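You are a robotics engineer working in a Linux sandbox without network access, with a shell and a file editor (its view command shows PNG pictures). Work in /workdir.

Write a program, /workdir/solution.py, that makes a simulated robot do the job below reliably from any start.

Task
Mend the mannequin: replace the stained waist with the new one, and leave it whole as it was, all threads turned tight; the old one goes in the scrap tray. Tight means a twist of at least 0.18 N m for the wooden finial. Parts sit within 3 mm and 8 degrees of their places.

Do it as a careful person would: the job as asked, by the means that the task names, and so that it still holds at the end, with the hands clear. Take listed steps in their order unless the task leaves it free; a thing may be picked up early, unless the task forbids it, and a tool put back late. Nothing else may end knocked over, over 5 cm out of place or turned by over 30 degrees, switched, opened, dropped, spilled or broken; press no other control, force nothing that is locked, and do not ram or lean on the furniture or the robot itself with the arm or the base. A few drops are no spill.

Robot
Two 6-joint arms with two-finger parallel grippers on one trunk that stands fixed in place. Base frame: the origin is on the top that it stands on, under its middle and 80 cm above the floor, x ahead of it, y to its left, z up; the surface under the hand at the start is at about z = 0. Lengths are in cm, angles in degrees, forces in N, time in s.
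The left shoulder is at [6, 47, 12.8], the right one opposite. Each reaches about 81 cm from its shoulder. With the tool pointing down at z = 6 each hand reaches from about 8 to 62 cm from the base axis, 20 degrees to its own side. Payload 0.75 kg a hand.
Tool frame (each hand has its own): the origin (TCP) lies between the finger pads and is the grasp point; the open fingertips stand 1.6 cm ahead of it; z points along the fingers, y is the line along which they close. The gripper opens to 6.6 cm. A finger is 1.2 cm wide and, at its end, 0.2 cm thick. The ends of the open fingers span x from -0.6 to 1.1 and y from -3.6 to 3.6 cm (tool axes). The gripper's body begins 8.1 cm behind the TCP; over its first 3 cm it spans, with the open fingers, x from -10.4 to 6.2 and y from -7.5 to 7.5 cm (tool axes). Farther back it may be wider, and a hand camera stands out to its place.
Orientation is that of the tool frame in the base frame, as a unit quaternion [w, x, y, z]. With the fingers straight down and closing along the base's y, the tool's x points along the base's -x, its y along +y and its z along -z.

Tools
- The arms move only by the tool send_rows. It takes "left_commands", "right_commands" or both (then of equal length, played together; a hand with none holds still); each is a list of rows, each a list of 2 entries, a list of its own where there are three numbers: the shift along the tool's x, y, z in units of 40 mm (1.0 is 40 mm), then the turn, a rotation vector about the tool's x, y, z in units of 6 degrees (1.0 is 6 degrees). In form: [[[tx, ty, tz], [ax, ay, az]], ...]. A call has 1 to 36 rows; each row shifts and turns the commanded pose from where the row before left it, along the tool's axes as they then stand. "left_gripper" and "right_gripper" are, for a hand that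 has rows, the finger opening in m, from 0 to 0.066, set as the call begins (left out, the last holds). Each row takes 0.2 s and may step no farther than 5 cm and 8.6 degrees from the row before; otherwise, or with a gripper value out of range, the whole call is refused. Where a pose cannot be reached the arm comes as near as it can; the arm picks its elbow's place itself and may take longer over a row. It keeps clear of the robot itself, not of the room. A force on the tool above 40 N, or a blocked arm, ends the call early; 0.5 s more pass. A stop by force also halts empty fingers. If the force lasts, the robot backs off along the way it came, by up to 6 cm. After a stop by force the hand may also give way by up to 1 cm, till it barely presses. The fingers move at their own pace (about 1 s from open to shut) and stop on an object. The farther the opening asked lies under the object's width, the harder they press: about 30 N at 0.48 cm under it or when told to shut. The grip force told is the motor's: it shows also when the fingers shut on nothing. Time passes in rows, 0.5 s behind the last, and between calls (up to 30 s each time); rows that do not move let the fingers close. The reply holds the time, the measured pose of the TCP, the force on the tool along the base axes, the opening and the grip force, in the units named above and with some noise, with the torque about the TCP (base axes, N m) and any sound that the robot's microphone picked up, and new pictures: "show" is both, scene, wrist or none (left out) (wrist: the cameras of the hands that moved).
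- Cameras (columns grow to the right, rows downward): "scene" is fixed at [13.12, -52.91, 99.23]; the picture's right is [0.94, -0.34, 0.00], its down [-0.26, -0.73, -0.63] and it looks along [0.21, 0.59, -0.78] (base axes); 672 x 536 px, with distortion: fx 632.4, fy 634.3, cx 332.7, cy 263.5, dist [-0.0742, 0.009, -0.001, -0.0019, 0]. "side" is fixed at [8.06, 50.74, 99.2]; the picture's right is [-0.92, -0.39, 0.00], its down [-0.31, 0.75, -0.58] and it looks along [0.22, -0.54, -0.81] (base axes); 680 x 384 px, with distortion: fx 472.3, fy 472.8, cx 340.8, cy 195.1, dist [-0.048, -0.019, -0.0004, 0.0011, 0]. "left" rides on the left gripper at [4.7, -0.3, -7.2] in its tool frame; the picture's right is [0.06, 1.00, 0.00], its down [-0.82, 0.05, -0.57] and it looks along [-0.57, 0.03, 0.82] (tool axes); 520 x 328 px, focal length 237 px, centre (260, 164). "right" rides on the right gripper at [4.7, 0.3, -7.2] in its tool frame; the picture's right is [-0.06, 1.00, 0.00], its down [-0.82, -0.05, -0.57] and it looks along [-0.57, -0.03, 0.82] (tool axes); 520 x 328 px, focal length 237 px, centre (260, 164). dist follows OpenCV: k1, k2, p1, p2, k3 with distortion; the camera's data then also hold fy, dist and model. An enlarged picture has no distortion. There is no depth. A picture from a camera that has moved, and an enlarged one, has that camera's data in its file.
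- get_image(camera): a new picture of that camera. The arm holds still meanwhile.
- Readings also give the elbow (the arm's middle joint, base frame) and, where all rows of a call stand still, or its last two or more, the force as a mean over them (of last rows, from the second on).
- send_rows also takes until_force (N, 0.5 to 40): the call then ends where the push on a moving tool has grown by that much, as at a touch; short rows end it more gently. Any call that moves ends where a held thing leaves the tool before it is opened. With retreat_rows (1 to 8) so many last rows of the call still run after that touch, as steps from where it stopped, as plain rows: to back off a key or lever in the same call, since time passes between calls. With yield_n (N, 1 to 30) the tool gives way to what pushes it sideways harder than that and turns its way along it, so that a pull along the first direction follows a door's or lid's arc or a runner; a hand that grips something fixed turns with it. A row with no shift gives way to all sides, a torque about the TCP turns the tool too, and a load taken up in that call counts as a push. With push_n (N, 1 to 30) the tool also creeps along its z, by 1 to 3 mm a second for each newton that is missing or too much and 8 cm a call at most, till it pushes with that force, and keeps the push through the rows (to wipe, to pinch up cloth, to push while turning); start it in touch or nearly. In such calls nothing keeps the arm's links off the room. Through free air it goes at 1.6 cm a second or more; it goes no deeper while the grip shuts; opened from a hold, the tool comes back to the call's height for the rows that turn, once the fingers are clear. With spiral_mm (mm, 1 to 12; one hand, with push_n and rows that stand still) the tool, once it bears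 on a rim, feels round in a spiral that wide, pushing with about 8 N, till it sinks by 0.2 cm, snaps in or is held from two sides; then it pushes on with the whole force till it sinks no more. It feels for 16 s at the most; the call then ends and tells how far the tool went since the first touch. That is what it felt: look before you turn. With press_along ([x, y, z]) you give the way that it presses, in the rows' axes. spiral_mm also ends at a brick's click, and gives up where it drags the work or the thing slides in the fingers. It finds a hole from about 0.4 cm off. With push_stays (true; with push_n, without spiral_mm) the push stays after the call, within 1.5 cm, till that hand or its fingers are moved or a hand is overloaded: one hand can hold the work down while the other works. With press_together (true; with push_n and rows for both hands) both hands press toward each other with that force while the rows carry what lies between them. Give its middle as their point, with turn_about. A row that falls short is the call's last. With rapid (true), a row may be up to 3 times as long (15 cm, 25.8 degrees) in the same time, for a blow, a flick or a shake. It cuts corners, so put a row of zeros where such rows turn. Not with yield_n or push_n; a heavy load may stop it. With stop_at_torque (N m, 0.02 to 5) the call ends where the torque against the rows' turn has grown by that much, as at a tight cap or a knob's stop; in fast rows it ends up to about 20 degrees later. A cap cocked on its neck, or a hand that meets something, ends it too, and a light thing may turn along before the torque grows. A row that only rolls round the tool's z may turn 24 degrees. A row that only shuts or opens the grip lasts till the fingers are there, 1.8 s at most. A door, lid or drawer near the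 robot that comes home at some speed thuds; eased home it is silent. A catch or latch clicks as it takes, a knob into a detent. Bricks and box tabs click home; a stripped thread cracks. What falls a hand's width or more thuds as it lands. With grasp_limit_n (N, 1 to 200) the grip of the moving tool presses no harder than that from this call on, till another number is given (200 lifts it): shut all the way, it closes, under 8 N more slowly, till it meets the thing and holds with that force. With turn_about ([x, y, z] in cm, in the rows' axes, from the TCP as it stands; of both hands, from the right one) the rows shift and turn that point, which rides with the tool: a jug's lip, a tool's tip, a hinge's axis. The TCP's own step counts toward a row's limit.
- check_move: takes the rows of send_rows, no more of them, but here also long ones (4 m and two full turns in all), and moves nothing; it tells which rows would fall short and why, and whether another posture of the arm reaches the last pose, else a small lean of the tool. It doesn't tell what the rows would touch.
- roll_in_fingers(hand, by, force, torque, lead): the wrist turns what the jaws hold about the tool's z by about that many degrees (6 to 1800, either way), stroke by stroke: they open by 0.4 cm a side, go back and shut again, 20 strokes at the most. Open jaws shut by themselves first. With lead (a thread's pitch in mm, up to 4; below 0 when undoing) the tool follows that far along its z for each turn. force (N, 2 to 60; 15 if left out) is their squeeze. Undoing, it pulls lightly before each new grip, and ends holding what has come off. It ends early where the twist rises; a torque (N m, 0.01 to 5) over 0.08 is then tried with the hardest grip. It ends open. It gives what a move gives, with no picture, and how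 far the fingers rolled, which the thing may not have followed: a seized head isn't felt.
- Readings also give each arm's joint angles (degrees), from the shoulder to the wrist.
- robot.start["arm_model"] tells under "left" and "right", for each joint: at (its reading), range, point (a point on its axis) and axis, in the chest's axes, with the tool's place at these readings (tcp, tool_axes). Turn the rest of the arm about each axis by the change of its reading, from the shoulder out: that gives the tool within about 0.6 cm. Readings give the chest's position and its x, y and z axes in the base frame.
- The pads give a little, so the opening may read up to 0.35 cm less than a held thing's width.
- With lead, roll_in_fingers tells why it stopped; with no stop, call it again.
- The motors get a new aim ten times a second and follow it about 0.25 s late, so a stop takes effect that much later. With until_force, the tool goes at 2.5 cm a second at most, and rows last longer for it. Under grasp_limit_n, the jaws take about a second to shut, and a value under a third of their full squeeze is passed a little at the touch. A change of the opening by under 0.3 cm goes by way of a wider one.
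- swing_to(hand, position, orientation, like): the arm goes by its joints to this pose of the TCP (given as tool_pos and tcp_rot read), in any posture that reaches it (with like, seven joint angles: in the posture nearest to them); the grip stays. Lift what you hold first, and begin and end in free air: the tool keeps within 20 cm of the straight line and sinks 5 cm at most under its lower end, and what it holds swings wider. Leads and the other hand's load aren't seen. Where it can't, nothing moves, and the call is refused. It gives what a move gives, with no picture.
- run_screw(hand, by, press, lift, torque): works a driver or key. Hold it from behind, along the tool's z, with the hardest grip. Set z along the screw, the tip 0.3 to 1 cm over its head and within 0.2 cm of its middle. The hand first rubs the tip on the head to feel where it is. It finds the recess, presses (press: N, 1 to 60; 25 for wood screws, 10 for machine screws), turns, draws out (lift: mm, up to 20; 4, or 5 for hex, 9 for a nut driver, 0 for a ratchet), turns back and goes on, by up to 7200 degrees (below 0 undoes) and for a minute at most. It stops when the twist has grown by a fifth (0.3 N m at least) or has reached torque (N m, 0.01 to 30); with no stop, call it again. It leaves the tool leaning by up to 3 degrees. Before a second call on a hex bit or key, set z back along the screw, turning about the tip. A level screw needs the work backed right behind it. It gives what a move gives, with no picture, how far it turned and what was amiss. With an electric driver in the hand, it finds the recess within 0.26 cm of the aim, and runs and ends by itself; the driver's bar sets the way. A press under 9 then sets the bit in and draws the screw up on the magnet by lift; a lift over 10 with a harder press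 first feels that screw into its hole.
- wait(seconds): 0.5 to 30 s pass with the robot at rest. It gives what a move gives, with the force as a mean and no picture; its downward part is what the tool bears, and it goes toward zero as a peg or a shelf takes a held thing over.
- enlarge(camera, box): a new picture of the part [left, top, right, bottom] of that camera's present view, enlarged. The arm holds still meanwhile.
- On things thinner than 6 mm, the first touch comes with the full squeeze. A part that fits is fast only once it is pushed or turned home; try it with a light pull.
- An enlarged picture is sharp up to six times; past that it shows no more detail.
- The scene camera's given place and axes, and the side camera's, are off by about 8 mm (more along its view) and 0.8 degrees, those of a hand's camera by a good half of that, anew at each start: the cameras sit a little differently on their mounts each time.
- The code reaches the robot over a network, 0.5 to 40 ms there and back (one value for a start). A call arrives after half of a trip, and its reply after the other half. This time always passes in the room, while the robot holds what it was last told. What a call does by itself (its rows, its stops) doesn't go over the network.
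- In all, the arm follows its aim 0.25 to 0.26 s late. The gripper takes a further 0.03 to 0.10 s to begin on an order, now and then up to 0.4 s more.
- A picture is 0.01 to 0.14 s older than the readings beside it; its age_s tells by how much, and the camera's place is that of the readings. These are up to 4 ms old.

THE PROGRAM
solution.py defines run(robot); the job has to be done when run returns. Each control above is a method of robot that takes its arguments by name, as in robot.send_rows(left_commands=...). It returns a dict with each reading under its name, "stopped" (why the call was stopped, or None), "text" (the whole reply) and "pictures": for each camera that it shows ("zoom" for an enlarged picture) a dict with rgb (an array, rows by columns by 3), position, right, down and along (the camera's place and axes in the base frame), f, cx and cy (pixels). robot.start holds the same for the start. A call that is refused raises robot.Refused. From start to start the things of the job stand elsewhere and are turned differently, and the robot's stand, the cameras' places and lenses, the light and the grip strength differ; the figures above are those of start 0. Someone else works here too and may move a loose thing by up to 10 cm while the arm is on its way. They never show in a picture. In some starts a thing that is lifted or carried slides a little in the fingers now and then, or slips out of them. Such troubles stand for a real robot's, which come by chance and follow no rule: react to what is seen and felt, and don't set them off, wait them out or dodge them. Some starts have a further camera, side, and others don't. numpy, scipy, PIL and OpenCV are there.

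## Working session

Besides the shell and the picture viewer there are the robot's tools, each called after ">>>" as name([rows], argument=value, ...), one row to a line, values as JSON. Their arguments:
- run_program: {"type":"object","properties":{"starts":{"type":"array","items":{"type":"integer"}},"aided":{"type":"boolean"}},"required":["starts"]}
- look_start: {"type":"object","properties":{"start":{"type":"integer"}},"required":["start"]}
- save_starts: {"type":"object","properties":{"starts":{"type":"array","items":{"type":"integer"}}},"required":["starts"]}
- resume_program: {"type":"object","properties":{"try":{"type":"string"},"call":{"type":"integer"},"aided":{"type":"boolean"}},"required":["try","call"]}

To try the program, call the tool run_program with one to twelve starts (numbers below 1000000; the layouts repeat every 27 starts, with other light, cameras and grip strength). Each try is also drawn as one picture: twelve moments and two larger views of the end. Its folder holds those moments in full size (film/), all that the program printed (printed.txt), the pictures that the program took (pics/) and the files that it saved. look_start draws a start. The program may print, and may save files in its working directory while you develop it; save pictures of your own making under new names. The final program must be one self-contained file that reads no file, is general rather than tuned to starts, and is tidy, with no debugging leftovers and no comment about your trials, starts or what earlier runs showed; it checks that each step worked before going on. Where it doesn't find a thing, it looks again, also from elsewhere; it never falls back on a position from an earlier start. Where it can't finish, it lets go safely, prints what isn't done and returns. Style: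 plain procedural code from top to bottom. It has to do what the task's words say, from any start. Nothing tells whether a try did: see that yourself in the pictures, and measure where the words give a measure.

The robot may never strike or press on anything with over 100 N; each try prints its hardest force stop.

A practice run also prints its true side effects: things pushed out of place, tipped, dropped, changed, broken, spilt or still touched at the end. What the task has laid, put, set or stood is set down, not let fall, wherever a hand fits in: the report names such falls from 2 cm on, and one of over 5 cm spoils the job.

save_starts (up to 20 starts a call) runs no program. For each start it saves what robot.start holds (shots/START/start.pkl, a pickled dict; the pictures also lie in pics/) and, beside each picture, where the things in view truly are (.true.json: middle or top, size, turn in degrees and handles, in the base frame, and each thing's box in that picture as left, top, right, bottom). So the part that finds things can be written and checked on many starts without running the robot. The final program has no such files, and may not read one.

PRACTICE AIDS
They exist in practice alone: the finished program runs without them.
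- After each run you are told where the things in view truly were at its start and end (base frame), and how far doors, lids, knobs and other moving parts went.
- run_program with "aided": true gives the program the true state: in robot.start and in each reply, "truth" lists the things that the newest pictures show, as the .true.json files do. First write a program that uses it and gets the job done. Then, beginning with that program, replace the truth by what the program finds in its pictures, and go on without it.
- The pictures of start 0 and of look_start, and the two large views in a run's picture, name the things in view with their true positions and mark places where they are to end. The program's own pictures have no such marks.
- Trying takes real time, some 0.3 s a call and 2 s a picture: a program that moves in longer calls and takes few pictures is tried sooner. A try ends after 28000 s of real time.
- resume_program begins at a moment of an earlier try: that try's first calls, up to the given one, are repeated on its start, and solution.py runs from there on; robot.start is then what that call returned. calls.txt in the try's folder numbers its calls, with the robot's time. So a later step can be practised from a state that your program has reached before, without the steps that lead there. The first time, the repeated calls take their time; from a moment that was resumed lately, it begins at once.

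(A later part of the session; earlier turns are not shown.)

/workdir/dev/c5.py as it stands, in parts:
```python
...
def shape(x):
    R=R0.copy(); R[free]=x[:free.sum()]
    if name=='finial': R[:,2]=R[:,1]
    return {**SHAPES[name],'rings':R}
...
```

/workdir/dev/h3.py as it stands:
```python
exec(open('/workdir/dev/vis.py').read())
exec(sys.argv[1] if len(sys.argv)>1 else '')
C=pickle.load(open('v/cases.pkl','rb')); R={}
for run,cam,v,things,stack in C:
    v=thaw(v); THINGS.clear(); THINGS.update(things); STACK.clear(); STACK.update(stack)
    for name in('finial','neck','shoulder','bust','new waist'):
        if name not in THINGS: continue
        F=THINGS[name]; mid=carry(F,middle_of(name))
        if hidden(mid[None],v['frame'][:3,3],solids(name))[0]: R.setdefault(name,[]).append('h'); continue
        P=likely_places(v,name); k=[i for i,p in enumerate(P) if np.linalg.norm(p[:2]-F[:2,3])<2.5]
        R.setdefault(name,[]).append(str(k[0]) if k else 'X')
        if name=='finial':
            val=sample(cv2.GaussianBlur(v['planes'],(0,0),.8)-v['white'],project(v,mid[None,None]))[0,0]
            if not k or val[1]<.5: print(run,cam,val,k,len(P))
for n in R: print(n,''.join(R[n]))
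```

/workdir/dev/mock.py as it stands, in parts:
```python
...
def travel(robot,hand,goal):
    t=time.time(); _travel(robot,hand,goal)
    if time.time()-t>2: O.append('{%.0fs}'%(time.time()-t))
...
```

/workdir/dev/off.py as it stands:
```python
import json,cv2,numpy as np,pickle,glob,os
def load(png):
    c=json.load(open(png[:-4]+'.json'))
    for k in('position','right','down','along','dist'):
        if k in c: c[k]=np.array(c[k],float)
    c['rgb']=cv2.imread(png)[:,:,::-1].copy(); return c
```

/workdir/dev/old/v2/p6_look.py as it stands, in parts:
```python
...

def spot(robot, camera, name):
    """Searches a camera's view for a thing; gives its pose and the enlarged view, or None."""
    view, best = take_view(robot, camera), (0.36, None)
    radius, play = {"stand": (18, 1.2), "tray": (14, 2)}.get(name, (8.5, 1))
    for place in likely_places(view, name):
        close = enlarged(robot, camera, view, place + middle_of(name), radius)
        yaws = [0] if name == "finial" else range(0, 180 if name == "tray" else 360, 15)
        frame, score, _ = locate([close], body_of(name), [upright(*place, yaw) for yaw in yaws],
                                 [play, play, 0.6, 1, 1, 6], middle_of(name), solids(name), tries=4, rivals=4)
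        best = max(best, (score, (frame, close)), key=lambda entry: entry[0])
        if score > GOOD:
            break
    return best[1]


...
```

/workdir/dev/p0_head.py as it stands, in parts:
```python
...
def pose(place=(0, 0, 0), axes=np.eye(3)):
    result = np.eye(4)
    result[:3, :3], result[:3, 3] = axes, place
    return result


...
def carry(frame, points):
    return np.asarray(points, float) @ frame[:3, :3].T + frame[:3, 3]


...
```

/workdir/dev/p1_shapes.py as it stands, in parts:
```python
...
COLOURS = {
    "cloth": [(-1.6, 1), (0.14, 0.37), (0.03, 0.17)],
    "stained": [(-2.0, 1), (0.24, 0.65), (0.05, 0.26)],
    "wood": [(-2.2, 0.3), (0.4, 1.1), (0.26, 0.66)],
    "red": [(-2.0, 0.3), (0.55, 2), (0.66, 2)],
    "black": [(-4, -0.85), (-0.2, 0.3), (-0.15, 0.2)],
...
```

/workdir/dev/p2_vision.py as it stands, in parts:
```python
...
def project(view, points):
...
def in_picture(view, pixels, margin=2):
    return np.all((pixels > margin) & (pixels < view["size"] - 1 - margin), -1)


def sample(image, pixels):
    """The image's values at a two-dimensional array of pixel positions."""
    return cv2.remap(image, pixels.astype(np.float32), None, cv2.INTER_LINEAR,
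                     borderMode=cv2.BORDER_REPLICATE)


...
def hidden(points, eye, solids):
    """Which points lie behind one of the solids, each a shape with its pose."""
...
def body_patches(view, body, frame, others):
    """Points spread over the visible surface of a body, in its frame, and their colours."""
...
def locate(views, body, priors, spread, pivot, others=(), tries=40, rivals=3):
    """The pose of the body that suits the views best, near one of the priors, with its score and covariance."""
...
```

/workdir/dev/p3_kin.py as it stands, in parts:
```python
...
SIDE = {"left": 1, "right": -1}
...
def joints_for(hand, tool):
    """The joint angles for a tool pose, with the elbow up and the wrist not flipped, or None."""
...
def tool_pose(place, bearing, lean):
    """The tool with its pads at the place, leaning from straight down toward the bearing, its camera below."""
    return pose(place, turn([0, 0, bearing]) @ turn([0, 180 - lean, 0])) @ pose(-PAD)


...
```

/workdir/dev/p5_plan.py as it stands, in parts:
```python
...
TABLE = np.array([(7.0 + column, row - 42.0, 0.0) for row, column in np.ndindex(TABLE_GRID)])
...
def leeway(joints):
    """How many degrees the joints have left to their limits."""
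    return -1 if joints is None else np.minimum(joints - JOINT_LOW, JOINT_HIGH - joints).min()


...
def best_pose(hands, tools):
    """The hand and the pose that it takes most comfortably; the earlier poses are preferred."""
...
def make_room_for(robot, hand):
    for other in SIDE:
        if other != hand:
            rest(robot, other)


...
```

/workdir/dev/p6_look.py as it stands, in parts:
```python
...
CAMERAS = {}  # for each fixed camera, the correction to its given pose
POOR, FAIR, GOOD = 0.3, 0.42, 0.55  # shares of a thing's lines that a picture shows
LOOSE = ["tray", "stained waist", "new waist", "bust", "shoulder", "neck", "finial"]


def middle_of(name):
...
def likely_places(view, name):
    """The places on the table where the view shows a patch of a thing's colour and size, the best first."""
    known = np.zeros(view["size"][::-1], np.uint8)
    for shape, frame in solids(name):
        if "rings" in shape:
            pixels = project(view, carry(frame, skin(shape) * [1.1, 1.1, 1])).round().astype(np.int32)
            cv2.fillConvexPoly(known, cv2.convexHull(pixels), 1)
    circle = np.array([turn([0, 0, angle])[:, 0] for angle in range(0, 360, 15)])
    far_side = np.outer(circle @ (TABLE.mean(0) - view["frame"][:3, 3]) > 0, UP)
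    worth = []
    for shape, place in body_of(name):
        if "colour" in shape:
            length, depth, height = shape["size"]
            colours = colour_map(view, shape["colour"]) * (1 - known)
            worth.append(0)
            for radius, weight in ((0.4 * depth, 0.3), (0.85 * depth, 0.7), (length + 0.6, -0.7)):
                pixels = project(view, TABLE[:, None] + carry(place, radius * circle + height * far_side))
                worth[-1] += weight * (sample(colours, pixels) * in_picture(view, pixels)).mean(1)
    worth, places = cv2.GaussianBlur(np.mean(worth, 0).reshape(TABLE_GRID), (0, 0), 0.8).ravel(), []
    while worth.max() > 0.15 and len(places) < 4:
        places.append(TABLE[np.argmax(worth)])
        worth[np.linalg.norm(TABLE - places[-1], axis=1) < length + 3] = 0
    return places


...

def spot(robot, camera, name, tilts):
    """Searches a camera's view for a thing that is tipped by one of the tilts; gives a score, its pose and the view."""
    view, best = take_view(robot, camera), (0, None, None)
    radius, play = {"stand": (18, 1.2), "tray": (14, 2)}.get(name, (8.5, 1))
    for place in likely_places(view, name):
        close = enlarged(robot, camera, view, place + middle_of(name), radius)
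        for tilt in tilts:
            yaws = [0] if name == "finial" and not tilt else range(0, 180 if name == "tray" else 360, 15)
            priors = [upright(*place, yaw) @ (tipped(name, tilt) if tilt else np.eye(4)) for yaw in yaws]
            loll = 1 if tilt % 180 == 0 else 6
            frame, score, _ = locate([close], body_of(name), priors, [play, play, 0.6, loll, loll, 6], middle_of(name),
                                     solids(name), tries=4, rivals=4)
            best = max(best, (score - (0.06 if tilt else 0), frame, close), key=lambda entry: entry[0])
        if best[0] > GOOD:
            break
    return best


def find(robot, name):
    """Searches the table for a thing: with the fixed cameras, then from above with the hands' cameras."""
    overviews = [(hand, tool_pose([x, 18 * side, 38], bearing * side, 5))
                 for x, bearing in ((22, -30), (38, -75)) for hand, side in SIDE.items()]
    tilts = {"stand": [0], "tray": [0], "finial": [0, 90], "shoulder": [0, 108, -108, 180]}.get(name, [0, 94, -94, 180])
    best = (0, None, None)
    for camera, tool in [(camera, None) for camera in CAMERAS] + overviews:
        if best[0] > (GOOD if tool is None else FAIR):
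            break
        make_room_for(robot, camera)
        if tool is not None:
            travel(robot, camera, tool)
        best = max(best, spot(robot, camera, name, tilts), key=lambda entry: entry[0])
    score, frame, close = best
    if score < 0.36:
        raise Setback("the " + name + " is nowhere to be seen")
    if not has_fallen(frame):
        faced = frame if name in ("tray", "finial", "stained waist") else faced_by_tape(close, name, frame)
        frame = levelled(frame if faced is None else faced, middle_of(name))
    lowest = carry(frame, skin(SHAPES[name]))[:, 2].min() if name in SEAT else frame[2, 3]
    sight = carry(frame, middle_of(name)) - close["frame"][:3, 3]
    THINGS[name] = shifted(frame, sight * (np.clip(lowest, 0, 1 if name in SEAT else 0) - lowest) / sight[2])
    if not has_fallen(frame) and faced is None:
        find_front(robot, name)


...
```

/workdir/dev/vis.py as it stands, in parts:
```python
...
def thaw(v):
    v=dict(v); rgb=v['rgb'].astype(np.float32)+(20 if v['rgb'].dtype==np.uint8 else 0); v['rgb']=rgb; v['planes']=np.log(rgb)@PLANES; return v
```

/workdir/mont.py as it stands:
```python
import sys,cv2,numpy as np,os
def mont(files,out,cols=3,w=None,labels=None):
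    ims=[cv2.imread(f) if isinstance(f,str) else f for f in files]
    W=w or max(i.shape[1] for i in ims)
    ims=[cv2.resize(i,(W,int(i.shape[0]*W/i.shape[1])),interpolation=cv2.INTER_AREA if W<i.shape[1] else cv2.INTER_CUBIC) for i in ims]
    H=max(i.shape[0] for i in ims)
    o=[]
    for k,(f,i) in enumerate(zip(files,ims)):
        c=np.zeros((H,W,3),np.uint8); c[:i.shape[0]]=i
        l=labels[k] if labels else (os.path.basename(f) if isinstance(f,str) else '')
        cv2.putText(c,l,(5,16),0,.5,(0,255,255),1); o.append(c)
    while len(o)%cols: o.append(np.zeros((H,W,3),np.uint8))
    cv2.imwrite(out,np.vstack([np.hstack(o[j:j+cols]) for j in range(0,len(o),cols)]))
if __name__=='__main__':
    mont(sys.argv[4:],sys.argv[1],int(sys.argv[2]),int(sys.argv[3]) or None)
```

```bash
cd /workdir && python3 - <<'E'
p='dev/p6_look.py'; s=open(p).read()
s=s.replace('''            length, depth, height = shape["size"]
            colours = colour_map''','''            length, depth, height = shape["size"]
            height = height / 2 if name == "finial" else height
            colours = colour_map''')
open(p,'w').write(s)
E
for w in "(0.4,1.1),(0.26,0.66)" "(0.34,1.1),(0.22,0.66)" "(0.3,1.1),(0.19,0.66)"; do echo $w; python3 dev/h3.py "COLOURS['wood']=[(-2.4,0.3),$w]" | grep -E "^finial|\[\]"; done
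```

```text
(0.4,1.1),(0.26,0.66)
017_start100 side [-0.74  0.36  0.23] [] 1
017_start103 side [-0.7   0.31  0.22] [] 1
017_start105 side [-1.26  0.5   0.31] [] 1
018_start107 scene [-1.17  0.24  0.19] [] 4
018_start107 side [-1.33  0.42  0.29] [] 0
018_start108 side [-1.43  0.42  0.26] [] 4
018_start109 side [-0.23  0.18  0.13] [] 2
018_start112 side [-1.42  0.55  0.35] [] 0
finial 0X0X0X0010XX0X0X0X00000000010000010100000000100000100101
(0.34,1.1),(0.22,0.66)
017_start103 side [-0.7   0.31  0.22] [] 1
018_start107 scene [-1.17  0.24  0.19] [] 4
018_start108 side [-1.43  0.42  0.26] [] 4
018_start109 side [-0.23  0.18  0.13] [] 3
finial 010X020010X00X1X0200000000100000000000000000000100000101
(0.3,1.1),(0.19,0.66)
017_start100 side [-0.74  0.36  0.23] [] 4
017_start103 scene [-0.93  0.56  0.39] [] 4
017_start103 side [-0.7   0.31  0.22] [] 4
017_start105 side [-1.26  0.5   0.31] [] 4
017_start106 side [-0.63  0.43  0.27] [] 4
017_start111 scene [-0.28  0.27  0.2 ] [] 4
017_start111 side [-0.46  0.31  0.22] [] 4
018_start107 scene [-1.17  0.24  0.19] [] 4
018_start109 scene [-0.49  0.37  0.24] [] 4
018_start109 side [-0.23  0.18  0.13] [] 4
018_start112 scene [-1.36  0.62  0.4 ] [] 4
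018_start112 side [-1.42  0.55  0.35] [] 4
018_start113 scene [-1.05  0.58  0.37] [] 4
018_start115 scene [-1.07  0.71  0.44] [] 4
018_start117 scene [-0.83  0.62  0.39] [] 4
018_start117 side [-0.58  0.36  0.24] [] 4
018_start120 scene [-1.12  0.56  0.37] [] 4
018_start120 side [-1.33  0.6   0.38] [] 4
019_start121 side [-1.01  0.43  0.28] [] 4
019_start123 scene [-0.19  0.16  0.12] [] 4
019_start123 side [-0.51  0.34  0.22] [] 4
019_start124 side [-0.98  0.79  0.47] [] 4
019_start126 scene [-1.35  0.58  0.37] [] 4
019_start126 side [-1.15  0.32  0.25] [] 4
019_start127 scene [-0.57  0.34  0.23] [] 4
019_start128 side [-1.24  0.48  0.32] [] 4
019_start129 scene [-1.06  0.67  0.41] [] 4
019_start129 side [-1.32  0.47  0.34] [] 4
finial 1XXX2X2XXXX313XXXXX332X323XX3303XX3333233X33XX3XXXX23XXX
```

```bash
cd /workdir && sed -i "s/for name in('finial','neck','shoulder','bust','new waist')/for name in (sys.argv[2:] or('finial','neck','shoulder','bust','new waist'))/" dev/h3.py; for w in "(-2.4,-0.3),(0.3,1.1),(0.19,0.66)" "(-2.4,-0.5),(0.3,1.1),(0.19,0.66)" "(-2.4,-0.5),(0.25,1.1),(0.17,0.66)" "(-2.4,-0.3),(0.3,1.1),(0.21,0.66)" "(-2.4,-0.4),(0.28,1.1),(0.2,0.66)"  "(-2.4,-0.65),(0.25,1.1),(0.17,0.66)" ; do echo $w; python3 dev/h3.py "COLOURS['wood']=[$w]" finial | grep -E "^finial"; done
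```

```text
(-2.4,-0.3),(0.3,1.1),(0.19,0.66)
finial 010X010010X0030X0100000000001000000000000000000000000000
(-2.4,-0.5),(0.3,1.1),(0.19,0.66)
finial 010X010010X0030X0100000000001000000000000000000000000000
(-2.4,-0.5),(0.25,1.1),(0.17,0.66)
finial 0101010010X0020X0100000000001000000000000000000000000000
(-2.4,-0.3),(0.3,1.1),(0.21,0.66)
finial 010X010010X00X0X0100000000001000000000000000000000000000
(-2.4,-0.4),(0.28,1.1),(0.2,0.66)
finial 0101010010X00X0X0100000000001000000000000000000000000000
(-2.4,-0.65),(0.25,1.1),(0.17,0.66)
finial 0101010010X0020X0100000000001000000000000000000000000000
```

```bash
cd /workdir && cat > dev/h4.py <<'E'
exec(open('/workdir/dev/vis.py').read())
old=COLOURS['wood']; new=[(-2.4,-0.5),(0.25,1.1),(0.17,0.66)]
V=[]
for d in sorted(glob.glob('runs/019_start*')):
    L=pickle.load(open(d+'/log.pkl','rb'))['log']; out=[]
    for i,e in enumerate(L):
        if e['name']=='finial' and e['tag'] in('look_at','spot','look_in_hand') :
            v=thaw(e['view']); r=[]
            for c in(old,new):
                COLOURS['wood']=c; r.append(locate([v],e['body'],e['priors'],e['spread'],e['pivot'],e['others']))
            pts,_=body_patches(v,e['body'],e['seen'],e['others'])
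            if len(pts)>2:
                val=np.median(sample(v['planes']-v['white'],project(v,carry(e['seen'],pts))[None])[0],0); V.append(val)
            if abs(r[0][1]-r[1][1])>.03 or np.linalg.norm(r[0][0][:3,3]-r[1][0][:3,3])>.1: out.append('%d:%s %.2f>%.2f'%(i,e['tag'],r[0][1],r[1][1]))
    print(d,out)
print(np.percentile(V,[0,2,10,50,90,98,100],axis=0))
E
python3 dev/h4.py
```

```text
runs/019_start113 []
runs/019_start115 []
runs/019_start119 []
runs/019_start121 []
runs/019_start122 []
runs/019_start123 []
runs/019_start124 []
runs/019_start125 []
runs/019_start126 []
runs/019_start127 []
runs/019_start128 []
runs/019_start129 []
[[-1.81  0.28  0.19]
 [-1.72  0.32  0.19]
 [-1.64  0.36  0.23]
 [-1.24  0.44  0.29]
 [-0.96  0.64  0.39]
 [-0.87  0.7   0.42]
 [-0.86  0.79  0.44]]
```

```bash
cd /workdir && sed -i 's/"wood": \[(-2.2, 0.3), (0.4, 1.1), (0.26, 0.66)\]/"wood": [(-2.4, -0.5), (0.25, 1.1), (0.17, 0.66)]/' dev/p1_shapes.py && grep -n wood dev/p1_shapes.py && cat > dev/h5.py <<'E'
exec(open('/workdir/dev/vis.py').read())
mount=pose([4.94,-.3,-7.3],Rotation.from_matrix([[0.06, -0.8118, -0.5808], [0.9982, 0.049, 0.0344], [0, -0.5818, 0.8133]]).as_matrix())
for p,b,l in(([22,18,38],-30,5),([38,18,38],-75,5),([22,22,34],-30,15),([38,22,34],-75,15),([40,22,34],-60,20),([42,20,36],-60,25),([20,18,36],-60,25),([42,16,34],-80,30),([18,16,34],-70,30),([30,24,34],-40,25)):
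    T=tool_pose(p,b,l); j=joints_for('left',T); C=T@mount
    v={'frame':C,'f':np.array([237,237]),'centre':np.array([260,164]),'dist':np.zeros(5),'size':np.array([520,328])}
    ok=in_picture(v,project(v,TABLE),15)&~hidden(TABLE,C[:3,3],[({'opening':6.6},T)])
    print(p,b,l,'leeway',leeway(j),'seen',ok.sum(),TABLE[ok].min(0),TABLE[ok].max(0), 'axis hits',C[:3,3]-C[:3,2]*C[2,3]/C[2,2])
E
python3 dev/h5.py; sed -i "s/        if name=='finial':/        if not k and name!='finial': print(run,cam,name,F[:2,3],np.array(P)[:,:2].tolist() if P else P)\n        if name=='finial':/" dev/h3.py; python3 dev/h3.py | grep -v '\[0\] '
```

```text
10:    "wood": [(-2.4, -0.5), (0.25, 1.1), (0.17, 0.66)],
93:                      (3.15, 0.6), (3.4, 0.13)], "wood"),
[22, 18, 38] -30 5 leeway 3.3577569119598962 seen 3259 [  7. -42.   0.] [56. 42.  0.] axis hits [52.36  2.54  0.  ]
[38, 18, 38] -75 5 leeway -1 seen 2825 [  7. -42.   0.] [56. 22.  0.] axis hits [ 48.54 -14.4    0.  ]
[22, 22, 34] -30 15 leeway 23.13048356867482 seen 2852 [ 12. -42.   0.] [56. 42.  0.] axis hits [60.31  2.11  0.  ]
[38, 22, 34] -75 15 leeway 18.917981146258285 seen 2742 [  7. -42.   0.] [56. 20.  0.] axis hits [ 51.02 -19.15   0.  ]
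[40, 22, 34] -60 20 leeway 26.977686840826877 seen 2201 [  9. -42.   0.] [56. 20.  0.] axis hits [ 67.67 -21.59   0.  ]
[42, 20, 36] -60 25 leeway 27.150282929995583 seen 1751 [ 10. -42.   0.] [56. 11.  0.] axis hits [ 77.32 -35.91   0.  ]
[20, 18, 36] -60 25 leeway 33.244900561722474 seen 2514 [  7. -42.   0.] [56. 24.  0.] axis hits [ 55.32 -37.91   0.  ]
[42, 16, 34] -80 30 leeway 30.13091084312211 seen 1888 [  7. -42.   0.] [56.  1.  0.] axis hits [ 58.37 -59.83   0.  ]
[18, 16, 34] -70 30 leeway 43.599905664672065 seen 2262 [  7. -42.   0.] [56. 13.  0.] axis hits [ 47.29 -55.83   0.  ]
[30, 24, 34] -40 25 leeway 37.430011298892055 seen 2014 [ 17. -42.   0.] [56. 36.  0.] axis hits [ 79.5  -14.29   0.  ]
017_start100 side [-0.74  0.36  0.23] [1] 2
017_start100 side bust [18.25 23.98] [[34.0, -27.0]]
017_start103 scene shoulder [ 26.   -31.96] []
017_start103 side [-0.7   0.31  0.22] [1] 2
017_start111 scene [-0.28  0.27  0.2 ] [1] 2
018_start107 scene [-1.17  0.24  0.19] [] 4
018_start108 scene new waist [ 46.54 -22.29] [[56.0, -17.0], [34.0, -22.0], [56.0, 12.0], [56.0, -8.0]]
018_start108 side [-1.43  0.42  0.26] [2] 4
018_start109 side [-0.23  0.18  0.13] [] 2
018_start113 scene shoulder [ 19.91 -27.94] []
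018_start115 scene bust [ 40.23 -32.08] [[42.0, -30.0]]
018_start118 scene [-0.75  0.39  0.26] [1] 2
019_start113 scene bust [ 21.96 -27.92] [[56.0, -10.0]]
finial 0101010010X0020X0100000000001000000000000000000000000000
neck 00000000000100000000000000000000000000000000000000000000
shoulder 00X000000000000000X0000000000000000000000000000000000000
bust 0X00000000000000000000X00000000000X000000000000000000000
new waist 000000000000X0000000000000000000000000000000000000000000
```

```bash
cd /workdir && python3 - <<'E'
p='dev/p6_look.py'; s=open(p).read()
s=s.replace('''    overviews = [(hand, tool_pose([x, 18 * side, 38], bearing * side, 5))
                 for x, bearing in ((22, -30), (38, -75)) for hand, side in SIDE.items()]
    tilts = {"stand": [0], "tray": [0], "finial": [0, 90], "shoulder": [0, 108, -108, 180]}.get(name, [0, 94, -94, 180])
    best = (0, None, None)
    for camera, tool in [(camera, None) for camera in CAMERAS] + overviews:
        if best[0] > (GOOD if tool is None else FAIR):
            break
        make_room_for(robot, camera)
        if tool is not None:
            travel(robot, camera, tool)
        best = max(best, spot(robot, camera, name, tilts), key=lambda entry: entry[0])
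''','''    overviews = [(hand, [tool_pose([x, y * side, 35], bearing * side, lean) for lean in (0, 8, 16, 24)])
                 for x, y, bearing in ((17, 27, -25), (33, 32, -85)) for hand, side in SIDE.items()]
    best = (0, None, None)
    for camera, tools in [(camera, []) for camera in CAMERAS] + overviews:
        if best[0] > (FAIR if tools else GOOD):
            break
        make_room_for(robot, camera)
        try:
            if tools:
                travel(robot, camera, best_pose([camera], tools)[1])
        except Setback:
            continue
        best = max(best, spot(robot, camera, name), key=lambda entry: entry[0])
''')
s=s.replace('''def spot(robot, camera, name, tilts):
    """Searches a camera's view for a thing that is tipped by one of the tilts; gives a score, its pose and the view."""
''','''def spot(robot, camera, name):
    """Searches a camera's view for a thing, standing or lying; gives a score, its pose and the view."""
''')
s=s.replace('''        for tilt in tilts:
            yaws = [0] if''','''        for tilt in TILTS.get(name, [0, 94, -94, 180]):
            yaws = [0] if''')
s=s.replace('''LOOSE = ["tray", "stained waist", "new waist", "bust", "shoulder", "neck", "finial"]
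''','''LOOSE = ["tray", "stained waist", "new waist", "bust", "shoulder", "neck", "finial"]
TILTS = {"stand": [0], "tray": [0], "finial": [0, 88, 113], "shoulder": [0, 108, -108, 180]}  # the ways to rest
''')
open(p,'w').write(s)
E
sed -i 's/^for p,b,l in.*/for p,b,l in [([x,y,35],b,l) for x,y,b in((17,27,-25),(33,32,-85)) for l in(0,8,16)]:/' dev/h5.py; python3 dev/h5.py; cat dev/mock.py
```

```text
[17, 27, 35] -25 0 leeway 6.688694050883981 seen 3613 [  7. -42.   0.] [56. 42.  0.] axis hits [41.6  17.23  0.  ]
[17, 27, 35] -25 8 leeway 12.420321207809224 seen 3423 [  7. -42.   0.] [56. 42.  0.] axis hits [49.32 13.84  0.  ]
[17, 27, 35] -25 16 leeway 17.86621631055276 seen 3109 [ 11. -42.   0.] [56. 42.  0.] axis hits [59.47  9.43  0.  ]
[33, 32, 35] -85 0 leeway 6.653527144281185 seen 3758 [  7. -42.   0.] [56. 37.  0.] axis hits [36.84  5.81  0.  ]
[33, 32, 35] -85 8 leeway 11.514976907410897 seen 3546 [  7. -42.   0.] [56. 32.  0.] axis hits [37.77 -2.57  0.  ]
[33, 32, 35] -85 16 leeway 16.09106988086309 seen 3304 [  7. -42.   0.] [56. 27.  0.] axis hits [ 39.02 -13.57   0.  ]
# kinematic dry run of the planner over the layouts
import sys; sys.path.insert(0,'/workdir/dev')
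__file__='/workdir/dev/vis.py'; exec(open(__file__).read())
import time,traceback
exec(compile(open('/workdir/dev/p7_job.py').read(),'p7','exec'))
N=[0]; O=[]
def follow(robot,hand,path,learn=True,**kw):
    if any(j is None for j in path): return 'out of reach'
    if min(map(leeway,path))<-6: print('   LIMIT',hand,min(path,key=leeway))
    ARMS[hand]['joints']=path[-1]; N[0]+=len(path)+6
    if 'stop_at_torque' in kw: return 'torque'
def set_grip(*a,**k): pass
_forget=forget
def forget(n):
    if n!='tray': _forget(n)
def grasp(robot,hand,name,force): return inverse(tool_of(hand)) @ frame_of(name)
def sits_backward(*a): return False
def look_at(*a): pass
def look_in_hand(*a): pass
def look_at_stand(*a): pass
def comes_off(robot,hand,b): take_hold(robot,hand,b,4); return True
def measure_height(robot,hand,name):
    if sys._getframe(1).f_code.co_name=='unscrew': STACK[name]=25.4
    if sys._getframe(1).f_code.co_name=='screw_on': STACK[name]=24.8
    return STACK[name]-SEAT[name]
def lower(robot,hand,goal,heights,limit=0):
    if not len(heights): return .3,False
    h=max(0,heights[-1]); glide(robot,hand,holding(hand,shifted(goal,h*UP))); return h,h==0
_plan_leg=plan_leg
def plan_leg(name,goals,bare):
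    t=time.time(); (hand,lean,grip),goal=r=_plan_leg(name,goals,bare); e0=usable([(hand,lean,grip)],frame_of(name),obstacles(name))[0][0]; e1=usable([(hand,lean,grip)],goal,obstacles(name))[0][0]
    O.append('%s:%s%d(%d,%d)'%(name[:3],hand[0],round(np.degrees(np.arccos(-grip[2,2]))),e0,e1)+('' if over_post(goal) else '@%d,%d'%tuple(goal[:2,3]))+('[%.0fs]'%(time.time()-t) if time.time()-t>3 else '')); return r
_travel=travel
def travel(robot,hand,goal):
    t=time.time(); _travel(robot,hand,goal)
    if time.time()-t>2: O.append('{%.0fs}'%(time.time()-t))
def one(i,seed=0):
    global bare_table,take_stock
    s,T=shot(i); g=np.random.default_rng(i+100*seed); THINGS.clear(); STACK.clear(); STACK.update({n:z for n,z in SEAT.items() if n!='new waist'}); O.clear()
    for h in SIDE: ARMS[h]={'joints':joints_for(h,pose(s[h+'_tool_pos'],q2R(s[h+'_tcp_rot']))),'error':np.r_[g.normal(size=6)*[1,1,1,2,1.5,2],0,0,0],'held':None,'barred':[],'opening':5}
    for h in SIDE: travel(None,h,tool_pose([24,38*SIDE[h],33],-25*SIDE[h],0))
    make_room_for(None,None)
    for n,tn in(('stand','mannequin stand'),('tray','scrap tray'),('new waist','waist')):
        c=T[tn]['centre']; THINGS[n]=upright(c[0],c[1],c[2]-2 if n=='new waist' else 0,T[tn]['yaw'])
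    b=T.get('spare part board',{'centre':[36,-15]})['centre']
    def bare_table(robot):
        make_room_for(None,None)
        bare=~((abs(TABLE[:,0]-b[0])<6.5)&(abs(TABLE[:,1]-b[1])<7.5))&(distances(TABLE+.5*UP,obstacles())>1)&(TABLE[:,1]>-33)
        bare&=distances(TABLE+.5*UP,(inverse(THINGS['tray'])[None],np.array([[7.5,6,2]])))>0
        v=view_of(s['pictures']['scene'])
        if seed: bare&=~hidden(TABLE,v['frame'][:3,3],solids())&in_picture(v,project(v,TABLE))
        return cv2.distanceTransform(np.pad(bare.reshape(TABLE_GRID),1).astype(np.uint8),cv2.DIST_L2,5)[1:-1,1:-1].ravel()
    take_stock=bare_table
    def shove(name):
        for _ in range(100):
            a=g.uniform(0,6.3); F=shifted(THINGS[name],g.uniform(4,10)*np.array([np.cos(a),np.sin(a),0]))@upright(0,0,0,g.uniform(-30,30))
            if distances(F[None,:3,3]+UP*.5,obstacles(name))[0]>SHAPES[name]['size'][0]+.5 and 14<F[0,3]<52: THINGS[name]=F; return
    t=time.time()
    try:
        for h in SIDE: acquaint(None,h)
        for n in('finial','neck','shoulder','bust'): take_off(None,n)
        O.append('fin@%d,%d'%tuple(THINGS['finial'][:2,3]))
        scrap(None,'stained waist')
        for n in('new waist','bust','shoulder','neck','finial'):
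            if seed and g.random()<(.7 if n=='new waist' else .2): shove(n); O.append('*')
            put_on(None,n)
        make_room_for(None,None)
    except Setback as e: O.append('FAILED '+str(e)+' '+str([f.name for f in traceback.extract_tb(e.__traceback__)][1:]))
    print(i,N[0],'%.0fs'%(time.time()-t),*O,flush=True); N[0]=0
if __name__=='__main__':
    for i in range(int(sys.argv[1]),int(sys.argv[2])): one(i,int(sys.argv[3]) if len(sys.argv)>3 else 0)
```

```bash
cd /workdir && grep -h MOVED runs/01[789]_start*/log.txt | cut -c1-150 | awk '{$1="";$2="";print}' | sort | head -60; (timeout 560 python3 dev/mock.py 0 14 1 > v/m1.txt &  timeout 560 python3 dev/mock.py 14 27 1 > v/m2.txt; wait); cat v/m1.txt v/m2.txt | cut -c1-330
```

```text
  MOVED bust since 420 [49.2, 6.7, 2.5] -88.0 -> [46.4, 12.1, 2.5] -85.0 tilt 0
  MOVED bust since 530 [31.9, 0.9, 17.5] -92.0 -> [32.8, 1.6, 17.4] -92.0 tilt 1
  MOVED bust since 537 [32.9, 1.3, 17.4] -92.0 -> [31.4, 0.8, 17.3] -93.0 tilt 0
  MOVED finial since 531 [48.5, 5.7, 1.7] 38.0 -> [43.0, -2.0, 1.7] 34.0 tilt 0
  MOVED hip since 530 [31.9, 1.0, 8.0] -92.0 -> [33.1, 1.5, 7.9] -91.0 tilt 1
  MOVED hip since 537 [33.1, 1.4, 7.9] -92.0 -> [31.7, 0.7, 7.8] -93.0 tilt 0
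  MOVED neck since 437 [20.5, -8.9, 1.1] -59.0 -> [27.6, -6.7, 1.1] -53.0 tilt 0
  MOVED neck since 530 [32.2, 0.7, 23.9] -92.0 -> [33.0, 1.6, 23.8] -91.0 tilt 1
  MOVED neck since 537 [33.1, 1.3, 23.8] -92.0 -> [31.7, 0.7, 23.7] -93.0 tilt 0
  MOVED new waist since 530 [32.0, 1.0, 13.0] -92.0 -> [33.1, 1.5, 12.9] -91.0 tilt 1
  MOVED new waist since 537 [33.1, 1.4, 12.9] -92.0 -> [31.7, 0.7, 12.8] -93.0 tilt 0
  MOVED shoulder since 530 [32.2, 0.9, 21.4] -92.0 -> [33.1, 1.6, 21.3] -91.0 tilt 1
  MOVED shoulder since 537 [33.1, 1.3, 21.3] -91.0 -> [31.7, 0.7, 21.2] -92.0 tilt 0
  MOVED stand since 530 [32.0, 0.9, 13.2] -92.0 -> [33.1, 1.5, 13.1] -91.0 tilt 0
  MOVED stand since 537 [33.1, 1.3, 13.1] -92.0 -> [31.6, 0.8, 13.1] -93.0 tilt 0
0 2285 4s nec:l45(23,29)@48,2 sho:l45(16,29)@18,10 bus:r45(28,17)@48,-10 fin@19,-16 sta:l58(25,24)@36,18 * new:r58(7,25) bus:r32(27,26) sho:l45(29,16) nec:l45(29,23) fin:r20(27,27)
1 2703 5s nec:l45(23,29)@20,12 sho:r45(16,29)@50,-22 bus:l45(28,30)@18,26 fin@22,-24 sta:r58(25,19)@46,4 sta:l45(30,30)@36,18 * new:r12(21,24)@38,-10 new:r58(24,25) bus:l45(30,28) sho:r45(29,16) nec:l45(29,23) fin:r20(27,27)
2 2298 4s nec:l45(23,29)@48,2 sho:l45(16,29)@18,10 bus:r45(28,30)@50,-26 fin@19,-16 sta:l58(25,24)@36,18 new:r58(16,25) bus:r45(30,28) sho:l45(29,16) nec:l45(29,23) fin:r20(27,27)
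3 2877 6s nec:l45(23,29)@18,10 sho:r45(16,29)@50,-26 bus:l45(27,30)@18,22 fin@46,-12 sta:r58(25,9)@48,4 sta:l45(30,30)@34,17 * new:r32(26,25)@36,-12 new:r58(22,25) bus:l45(30,27) * sho:r32(22,16) * nec:l12(22,24)@18,20 nec:l45(26,23) fin:r20(27,27)
4 2563 7s nec:r45(23,29)@18,-10 sho:r45(16,29)@48,-4 bus:r45(28,30)@22,-24 fin@18,27 sta:l58(11,13)@36,28 new:l12(24,14)@40,2 new:r58(20,22) bus:r45(30,28) sho:l45(18,16) nec:r45(29,23) fin:l20(23,27)
5 2497 5s nec:l45(23,29)@20,14 sho:l45(16,27)@50,4 bus:l45(28,29)@18,28 fin@17,-8 sta:l58(25,18)@36,23 * new:r12(24,24)@50,-20 new:r58(24,25) bus:l45(29,28) sho:l45(27,16) nec:l45(29,23) fin:l20(19,11)
6 2538 5s nec:r45(23,29)@48,-10 sho:r45(16,29)@50,-26 bus:l45(28,30)@18,22 fin@19,7 sta:l58(25,22)@36,18 * new:r45(16,30)@22,-22 new:r58(24,25) * bus:l45(30,28) sho:r45(29,16) * nec:l32(7,15) fin:r20(25,27)
7 2545 5s nec:r45(23,29)@48,-6 sho:r45(16,29)@50,-22 bus:l45(28,30)@50,8 fin@17,10 sta:l58(25,16)@36,23 * new:r32(22,27)@18,-16 new:r58(24,25) bus:l45(30,28) sho:r45(29,16) nec:r45(29,23) fin:l20(27,14)
8 2549 5s nec:l32(21,25)@46,-4 sho:r45(16,29)@50,-20 bus:l45(28,30)@18,24 fin@20,9 sta:l58(17,24)@36,18 * new:r45(30,29)@18,-26 new:r58(18,25) bus:l45(30,28) * sho:r12(24,12) nec:l32(25,21) fin:r20(15,27)
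9 2590 5s nec:l45(23,29)@18,12 sho:r45(16,29)@48,-26 bus:r45(28,30)@18,-26 fin@41,0 sta:l58(20,24)@34,17 new:r58(24,14) bus:r45(30,28) sho:r45(29,16) * nec:l32(8,8)@18,24 nec:l32(23,21) fin:r20(20,27)
10 2485 5s nec:l45(23,29)@18,16 sho:r45(16,29)@18,-10 bus:r45(28,30)@50,-6 fin@48,8 sta:l58(25,15)@36,28 * new:r32(27,27)@48,-26 new:r58(24,25) bus:r45(30,28) sho:r45(29,16) nec:l45(29,23) fin:l20(20,27)
11 2725 6s nec:r45(23,29)@22,-14 sho:r45(16,29)@50,-12 bus:r45(28,30)@18,-26 fin@20,21 sta:r58(25,4)@50,8 sta:l45(30,28)@36,23 * new:l12(16,21)@48,6 new:r58(18,25) bus:r45(30,28) sho:r45(29,16) nec:r45(29,23) * fin:l20(19,19)
12 2481 5s nec:l45(23,29)@18,14 sho:r45(16,29)@50,-12 bus:l45(28,25)@18,28 fin@46,3 sta:l58(25,15)@36,23 new:r32(17,27)@50,-26 new:r58(24,25) bus:l45(25,28) sho:r45(29,16) nec:l45(29,23) * fin:r20(26,13)
13 2420 4s nec:r45(23,29)@36,0 sho:r45(16,29)@22,-12 bus:l45(28,30)@48,8 fin@17,26 sta:l58(20,15)@36,28 * new:r58(11,12) bus:l45(30,28) sho:r45(29,16) nec:r45(29,23) fin:l20(25,27)
14 2490 5s nec:l45(23,29)@18,6 sho:r45(16,29)@50,-26 bus:l45(28,30)@18,20 fin@47,-9 sta:l58(25,15)@35,17 * new:r12(24,24)@22,-16 new:r58(24,25) bus:l45(30,28) sho:r45(29,16) nec:l45(29,23) fin:r20(27,27)
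15 2551 5s nec:l45(23,29)@18,14 sho:r45(16,29)@50,-20 bus:r45(28,28)@50,0 fin@22,-19 sta:l58(22,24)@36,18 * new:l32(18,18)@18,28 new:l58(16,22) bus:r45(28,28) sho:r45(29,16) nec:l45(29,23) fin:r20(27,27)
16 2361 5s nec:r45(23,27)@46,-8 sho:r45(16,29)@50,-24 bus:l45(28,30)@18,22 fin@18,7 sta:l58(25,22)@36,18 new:r58(15,25) bus:l45(30,28) * sho:r45(29,16) nec:r45(27,23) * fin:r20(12,27)
17 2494 5s nec:r45(23,29)@48,-10 sho:l45(16,29)@18,12 bus:l45(28,24)@18,28 fin@19,-16 sta:l58(25,24)@36,17 * new:r45(30,29)@24,-26 new:r58(23,25) bus:l45(24,28) sho:l45(29,16) nec:r45(29,23) * fin:r20(27,27)
18 2606 5s nec:r45(23,29)@22,-12 sho:l45(16,29)@18,24 bus:r45(28,30)@18,-26 fin@38,3 sta:l58(8,13)@36,23 * new:r12(24,13)@48,-12 new:r58(24,25) bus:r45(30,28) sho:l45(29,16) nec:r45(29,23) fin:l20(19,27)
19 2516 6s nec:l45(23,23)@38,0 sho:l45(16,29)@18,14 bus:r45(20,30)@50,-24 fin@22,-24 sta:l58(25,24)@36,18 * new:r12(24,20)@38,-8 new:l58(11,25) * bus:r32(27,26) * sho:l32(27,14) nec:l45(23,23) * fin:r20(27,27)
20 2525 5s nec:r45(23,29)@48,-10 sho:r45(16,29)@50,-26 bus:l45(28,30)@18,22 fin@19,7 sta:l58(25,22)@36,18 * new:r12(24,24)@18,-8 new:r58(24,25) bus:l45(30,28) * sho:r32(21,16) * nec:r45(17,23) * fin:l45(8,9)
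21 2490 5s nec:l45(23,29)@48,2 sho:l45(16,29)@18,22 bus:r45(28,30)@50,-12 fin@19,7 sta:l58(25,24)@36,18 new:r12(24,24)@18,-14 new:r58(24,25) bus:r45(30,28) sho:l45(29,16) nec:l45(29,23) fin:r20(25,27)
22 2579 5s nec:l45(23,29)@18,12 sho:r45(16,29)@50,-26 bus:l45(28,30)@18,26 fin@49,-12 sta:l58(23,24)@36,18 * new:l58(20,23) bus:l45(30,28) sho:r45(29,16) * nec:l45(17,29)@18,22 nec:l45(29,23) fin:r20(27,27)
23 2359 4s nec:r45(23,29)@48,-6 sho:r45(16,29)@50,-22 bus:l45(28,30)@50,8 fin@17,10 sta:l58(25,17)@36,23 new:r58(24,25) bus:l45(30,28) sho:r45(29,16) nec:r45(29,23) fin:l20(27,12)
24 2385 4s nec:r45(23,29)@48,-10 sho:r45(16,29)@50,-26 bus:l45(28,30)@18,22 fin@19,7 sta:l58(25,22)@36,18 new:r58(10,25) bus:l45(30,28) sho:r45(29,16) nec:r45(29,23) fin:r20(25,27)
25 2427 5s nec:r45(23,27)@40,8 sho:r45(16,29)@50,-20 bus:r45(28,30)@22,-10 fin@17,24 sta:l58(22,15)@36,28 * new:r58(9,17) bus:r45(30,28) * sho:r45(29,16) * nec:l45(29,23) * fin:l45(0,2)
26 2422 5s nec:r45(23,29)@18,-12 sho:r45(16,29)@50,-6 bus:r45(28,30)@50,-22 fin@17,21 sta:l58(25,15)@36,28 * new:r58(6,17) bus:r45(30,28) sho:r45(29,16) nec:r45(29,23) fin:l20(27,27)
```

```bash
cd /workdir && grep -h STOPPED runs/0[12]*_start*/log.txt | cut -d' ' -f3- | sed 's/[0-9.]\+/N/g' | sort | uniq -c | sort -rn | cut -c1-220 | head; for f in $(grep -l -E "STOPPED.*(left|slip)" runs/01[6789]_start*/log.txt); do echo $f; grep -B2 -A7 -E "STOPPED.*(left|slip)" $f | cut -c1-200; done | head -70
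```

```text
     39    STOPPED stopped in row N (right hand): the torque grew by the amount asked; the commanded pose is now the measured one []
     35    STOPPED stopped in row N (left hand): the torque grew by the amount asked; the commanded pose is now the measured one []
     10    STOPPED stopped in row N (left hand): the force on the tool passed its limit at N N (the readings are from after the stop); the commanded pose is now the measured one []
      4    STOPPED stopped in row N (right hand): the held thing left the tool; the commanded pose is now the measured one []
      3    STOPPED stopped in row N (right hand): it sank and bears again, or is held from two sides; the commanded pose is now the measured one []
      2    STOPPED stopped in row N (right hand): the force on the tool passed its limit at N N (the readings are from after the stop); the commanded pose is now the measured one []
      2    STOPPED stopped in row N (left hand): the held thing left the tool; the commanded pose is now the measured one []
      1    STOPPED stopped in row N (left hand): it sank and bears again, or is held from two sides; the commanded pose is now the measured one []
      1    STOPPED None ["right hand out of reach, approached as far as the arm can: row N (row N: the arm would meet the robot's body; short by N cm and N degrees)"]
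runs/017_start108/log.txt
[233 t466]       glide lift z23.0 [-0.    0.03 -0.25] 0.5 F [ 1.4 -2.3 -4. ] g 4.51
[234 t468]       glide lift z26.8 [ 0.01 -0.04 -0.13] 0.3 F [-2.8  3.5 -5. ] g 4.51
[235 t471]    STOPPED stopped in row 8 (left hand): the held thing left the tool; the commanded pose is now the measured one []
[235 t471] SETBACK the arm was stopped: stopped in row 8 (left hand): the held thing left the tool; the commanded pose is now the measured one ['take_off', 'move', 'take_up', 'lift', 'glide', 'glide',
[235 t471]       glide lift z30.7 [-0.19  0.07  0.38] 0.3 F [-3.1  4.8 -4.2] g 0.81
[241 t481]    #60 spot scene stand 0.55 [-0.65 -0.98 -0.05] [-0.1  0.1  1.2] 1.4s stand [32.0, -4.0, 13.0] y-90.0 t0
[241 t481] faced_by_tape stand -> -89
[241 t481] find stand -> (array([30.32, -3.03,  0.  ]), -89, 'stand [32.0, -4.0, 13.0] y-90.0 t0')
[243 t489]    #61 look_at_stand left stand 0.56 [ 0.14 -0.11  0.02] [-0.1  0.1  0.1] 0.4s stand [32.0, -4.0, 13.0] y-90.0 t0
[245 t494]    #62 look_at_stand left stand 0.57 [-0.12  0.05 -0.01] [ 0.2 -0.1 -0. ] 0.5s stand [32.0, -4.0, 13.0] y-90.0 t0
runs/017_start109/log.txt
[203 t456] grasp left shoulder -> 4.45
[204 t457]       glide lift z23.2 [-0.01  0.03 -0.46] 0.5 F [ 1.1 -2.5 -5.4] g 4.45
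[205 t459]    STOPPED stopped in row 7 (left hand): the held thing left the tool; the commanded pose is now the measured one []
[205 t459] SETBACK the arm was stopped: stopped in row 7 (left hand): the held thing left the tool; the commanded pose is now the measured one ['take_off', 'move', 'take_up', 'lift', 'glide', 'glide',
[205 t459]       glide lift z27.0 [ 0.02  0.01 -0.79] 0.1 F [ 0.7 -4.3  3.1] g 1.05
[211 t472]    #43 spot scene stand 0.66 [ 0.14 -0.57  0.06] [-0.   0.  -3.5] 1.4s stand [20.9, -5.8, 13.0] y-63.0 t0
[211 t472] faced_by_tape stand -> -63
[211 t472] find stand -> (array([21.15, -6.54,  0.  ]), -63, 'stand [20.9, -5.8, 13.0] y-63.0 t0')
[213 t480]    #44 look_at_stand left stand 0.63 [ 0.09 -0.14  0.07] [ 0.1 -0.   0.1] 0.4s stand [20.9, -5.8, 13.0] y-63.0 t0
[215 t484]    #45 look_at_stand left stand 0.56 [-0.05  0.13 -0.09] [ 0.4 -0.3 -0.2] 0.4s stand [20.9, -5.8, 13.0] y-63.0 t0
runs/018_start107/log.txt
[375 t714]       glide lift z5.2 [-0.02 -0.09 -0.02] 0.3 F [ 1.6  1.8 -6.5] g 5.43
[376 t716]       glide lift z8.3 [-0.06  0.01 -0.05] 0.3 F [ 0.2  0.9 -7.2] g 5.43
[377 t718]    STOPPED stopped in row 7 (right hand): the held thing left the tool; the commanded pose is now the measured one []
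[377 t718] SETBACK the arm was stopped: stopped in row 7 (right hand): the held thing left the tool; the commanded pose is now the measured one ['put_on', 'move', 'take_up', 'lift', 'glide', 'glide', 
[377 t718]       glide lift z11.4 [-0.05  0.01  0.16] 0.4 F [0.8 1.8 0.4] g 1.92
[384 t731]    #68 spot scene stand 0.66 [-0.21 -0.59  0.03] [-0.  -0.  -3.5] 1.3s stand [23.9, 3.7, 13.0] y-92.0 t0
[384 t731] faced_by_tape stand -> -93
[384 t731] find stand -> (array([24.77,  5.38,  0.  ]), -93, 'stand [23.9, 3.7, 13.0] y-92.0 t0')
[386 t739]    #69 look_at_stand left stand 0.58 [ 0.37 -0.14  0.07] [ 0.2 -0.1 -0.5] 0.4s stand [23.9, 3.7, 13.0] y-92.0 t0
[388 t744]    #70 look_at_stand left stand 0.57 [-0.1   0.05 -0.04] [-0.2  0.3 -0.7] 0.4s stand [23.9, 3.7, 13.0] y-92.0 t0
--
[461 t856]       glide lift z3.4 [-0.08 -0.13 -0.68] 0.8 F [ 0.5  1.5 -5.8] g 4.5
[462 t858]       glide lift z6.6 [-0.05  0.07 -0.21] 0.3 F [-0.1  0.6 -7. ] g 4.5
[463 t860]    STOPPED stopped in row 8 (right hand): the held thing left the tool; the commanded pose is now the measured one []
[463 t860] SETBACK the arm was stopped: stopped in row 8 (right hand): the held thing left the tool; the commanded pose is now the measured one ['put_on', 'move', 'take_up', 'lift', 'glide', 'glide', 
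[463 t860]       glide lift z9.7 [ 0.05 -0.01 -0.04] 0.4 F [0.  0.3 0.5] g 1.05
[470 t873]    #86 spot scene stand 0.58 [-0.29 -0.57  0.  ] [ 0.1 -0.1 -7. ] 1.3s stand [23.9, 3.7, 13.0] y-93.0 t0
[470 t873] faced_by_tape stand -> -97
[470 t873] find stand -> (array([24.71,  5.42,  0.  ]), -97, 'stand [23.9, 3.7, 13.0] y-93.0 t0')
[472 t881]    #87 look_at_stand left stand 0.52 [0.23 0.07 0.03] [ 0.1  0.3 -0.6] 0.4s stand [23.9, 3.7, 13.0] y-93.0 t0
[474 t886]    #88 look_at_stand left stand 0.53 [ 0.1   0.03 -0.12] [ 0.2  0.3 -2. ] 0.4s stand [23.9, 3.7, 13.0] y-93.0 t0
--
[770 t1513] stroke left -> (False, 10, -130)
[772 t1520] grasp left finial -> 2.85
[773 t1522]    STOPPED stopped in row 5 (left hand): the torque grew by the amount asked; the commanded pose is now the measured one []
[773 t1522]       sweep -32 t6 0.08 Tz -0.16 F [-0.1  2.2  0. ] g 2.73 rise -0.26 [ 0.34 -0.04 -0.12]
[774 t1523] stroke left -> (True, 10, -130)
[775 t1523]    #163 look_at_stand left stand 0.59 [0.14 0.03 0.15] [ 0.6 -0.7  0. ] 0.6s stand [23.9, 3.7, 13.0] y-93.0 t0
[775 t1523]    #164 measure_height left finial 0.83 [ 0.   -0.   -0.15] [-0.   0.1 -0. ] 0.1s finial [23.9, 3.7, 26.5] y8.0 t0
[775 t1523] measure_height left finial -> (np.float64(0.05), 'finial [23.9, 3.7, 26.5] y8.0 t0 | stand [23.9, 3.7, 13.0] y-93.0 t0')
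[777 t1527]       glide take_hold z27.0 [-0.02 -0.05 -0.01] 0.5 F [ 1.  -5.5  5.4] g 4.65
[778 t1528] grasp left finial -> 2.79
--
[781 t1536] measure_height left finial -> (np.float64(0.07), 'finial [23.9, 3.7, 26.5] y-12.0 t0 | stand [23.9, 3.7, 13.0] y-93.0 t0')
[783 t1541] grasp left finial -> 2.7
[784 t1542]    STOPPED stopped in row 3 (left hand): the torque grew by the amount asked; the commanded pose is now the measured one []
[784 t1542]       sweep -4 t6 0.18 Tz -0.33 F [1.  2.7 0. ] g 2.7 rise -0.15 [-0.03  0.04  0.11]
[785 t1543] stroke left -> (True, 200, -40)
[786 t1543]    #167 look_at_stand left stand 0.59 [0.   0.02 0.01] [ 0.  -0.1  0.1] 0.5s stand [23.9, 3.7, 13.0] y-93.0 t0
[786 t1543]    #168 measure_height left finial 0.82 [-0.01 -0.   -0.03] [ 0.1  0.1 -0. ] 0.2s finial [23.9, 3.7, 26.5] y-13.0 t0
[786 t1543] measure_height left finial -> (np.float64(0.04), 'finial [23.9, 3.7, 26.5] y-13.0 t0 | stand [23.9, 3.7, 13.0] y-93.0 t0')
[787 t1544] grasp left finial -> 2.7
[788 t1551]       sweep -39 t6 -0.10 Tz 0.17 F [-3.7  7.5  0.1] g 2.79 rise -0.02 [-0.02  0.04  0.25]
--
[790 t1552] measure_height left finial -> (np.float64(0.05), 'finial [23.9, 3.7, 26.5] y-24.0 t0 | stand [23.9, 3.7, 13.0] y-93.0 t0')
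[792 t1556] grasp left finial -> 2.79
[793 t1559]    STOPPED stopped in row 7 (left hand): the torque grew by the amount asked; the commanded pose is now the measured one []
```

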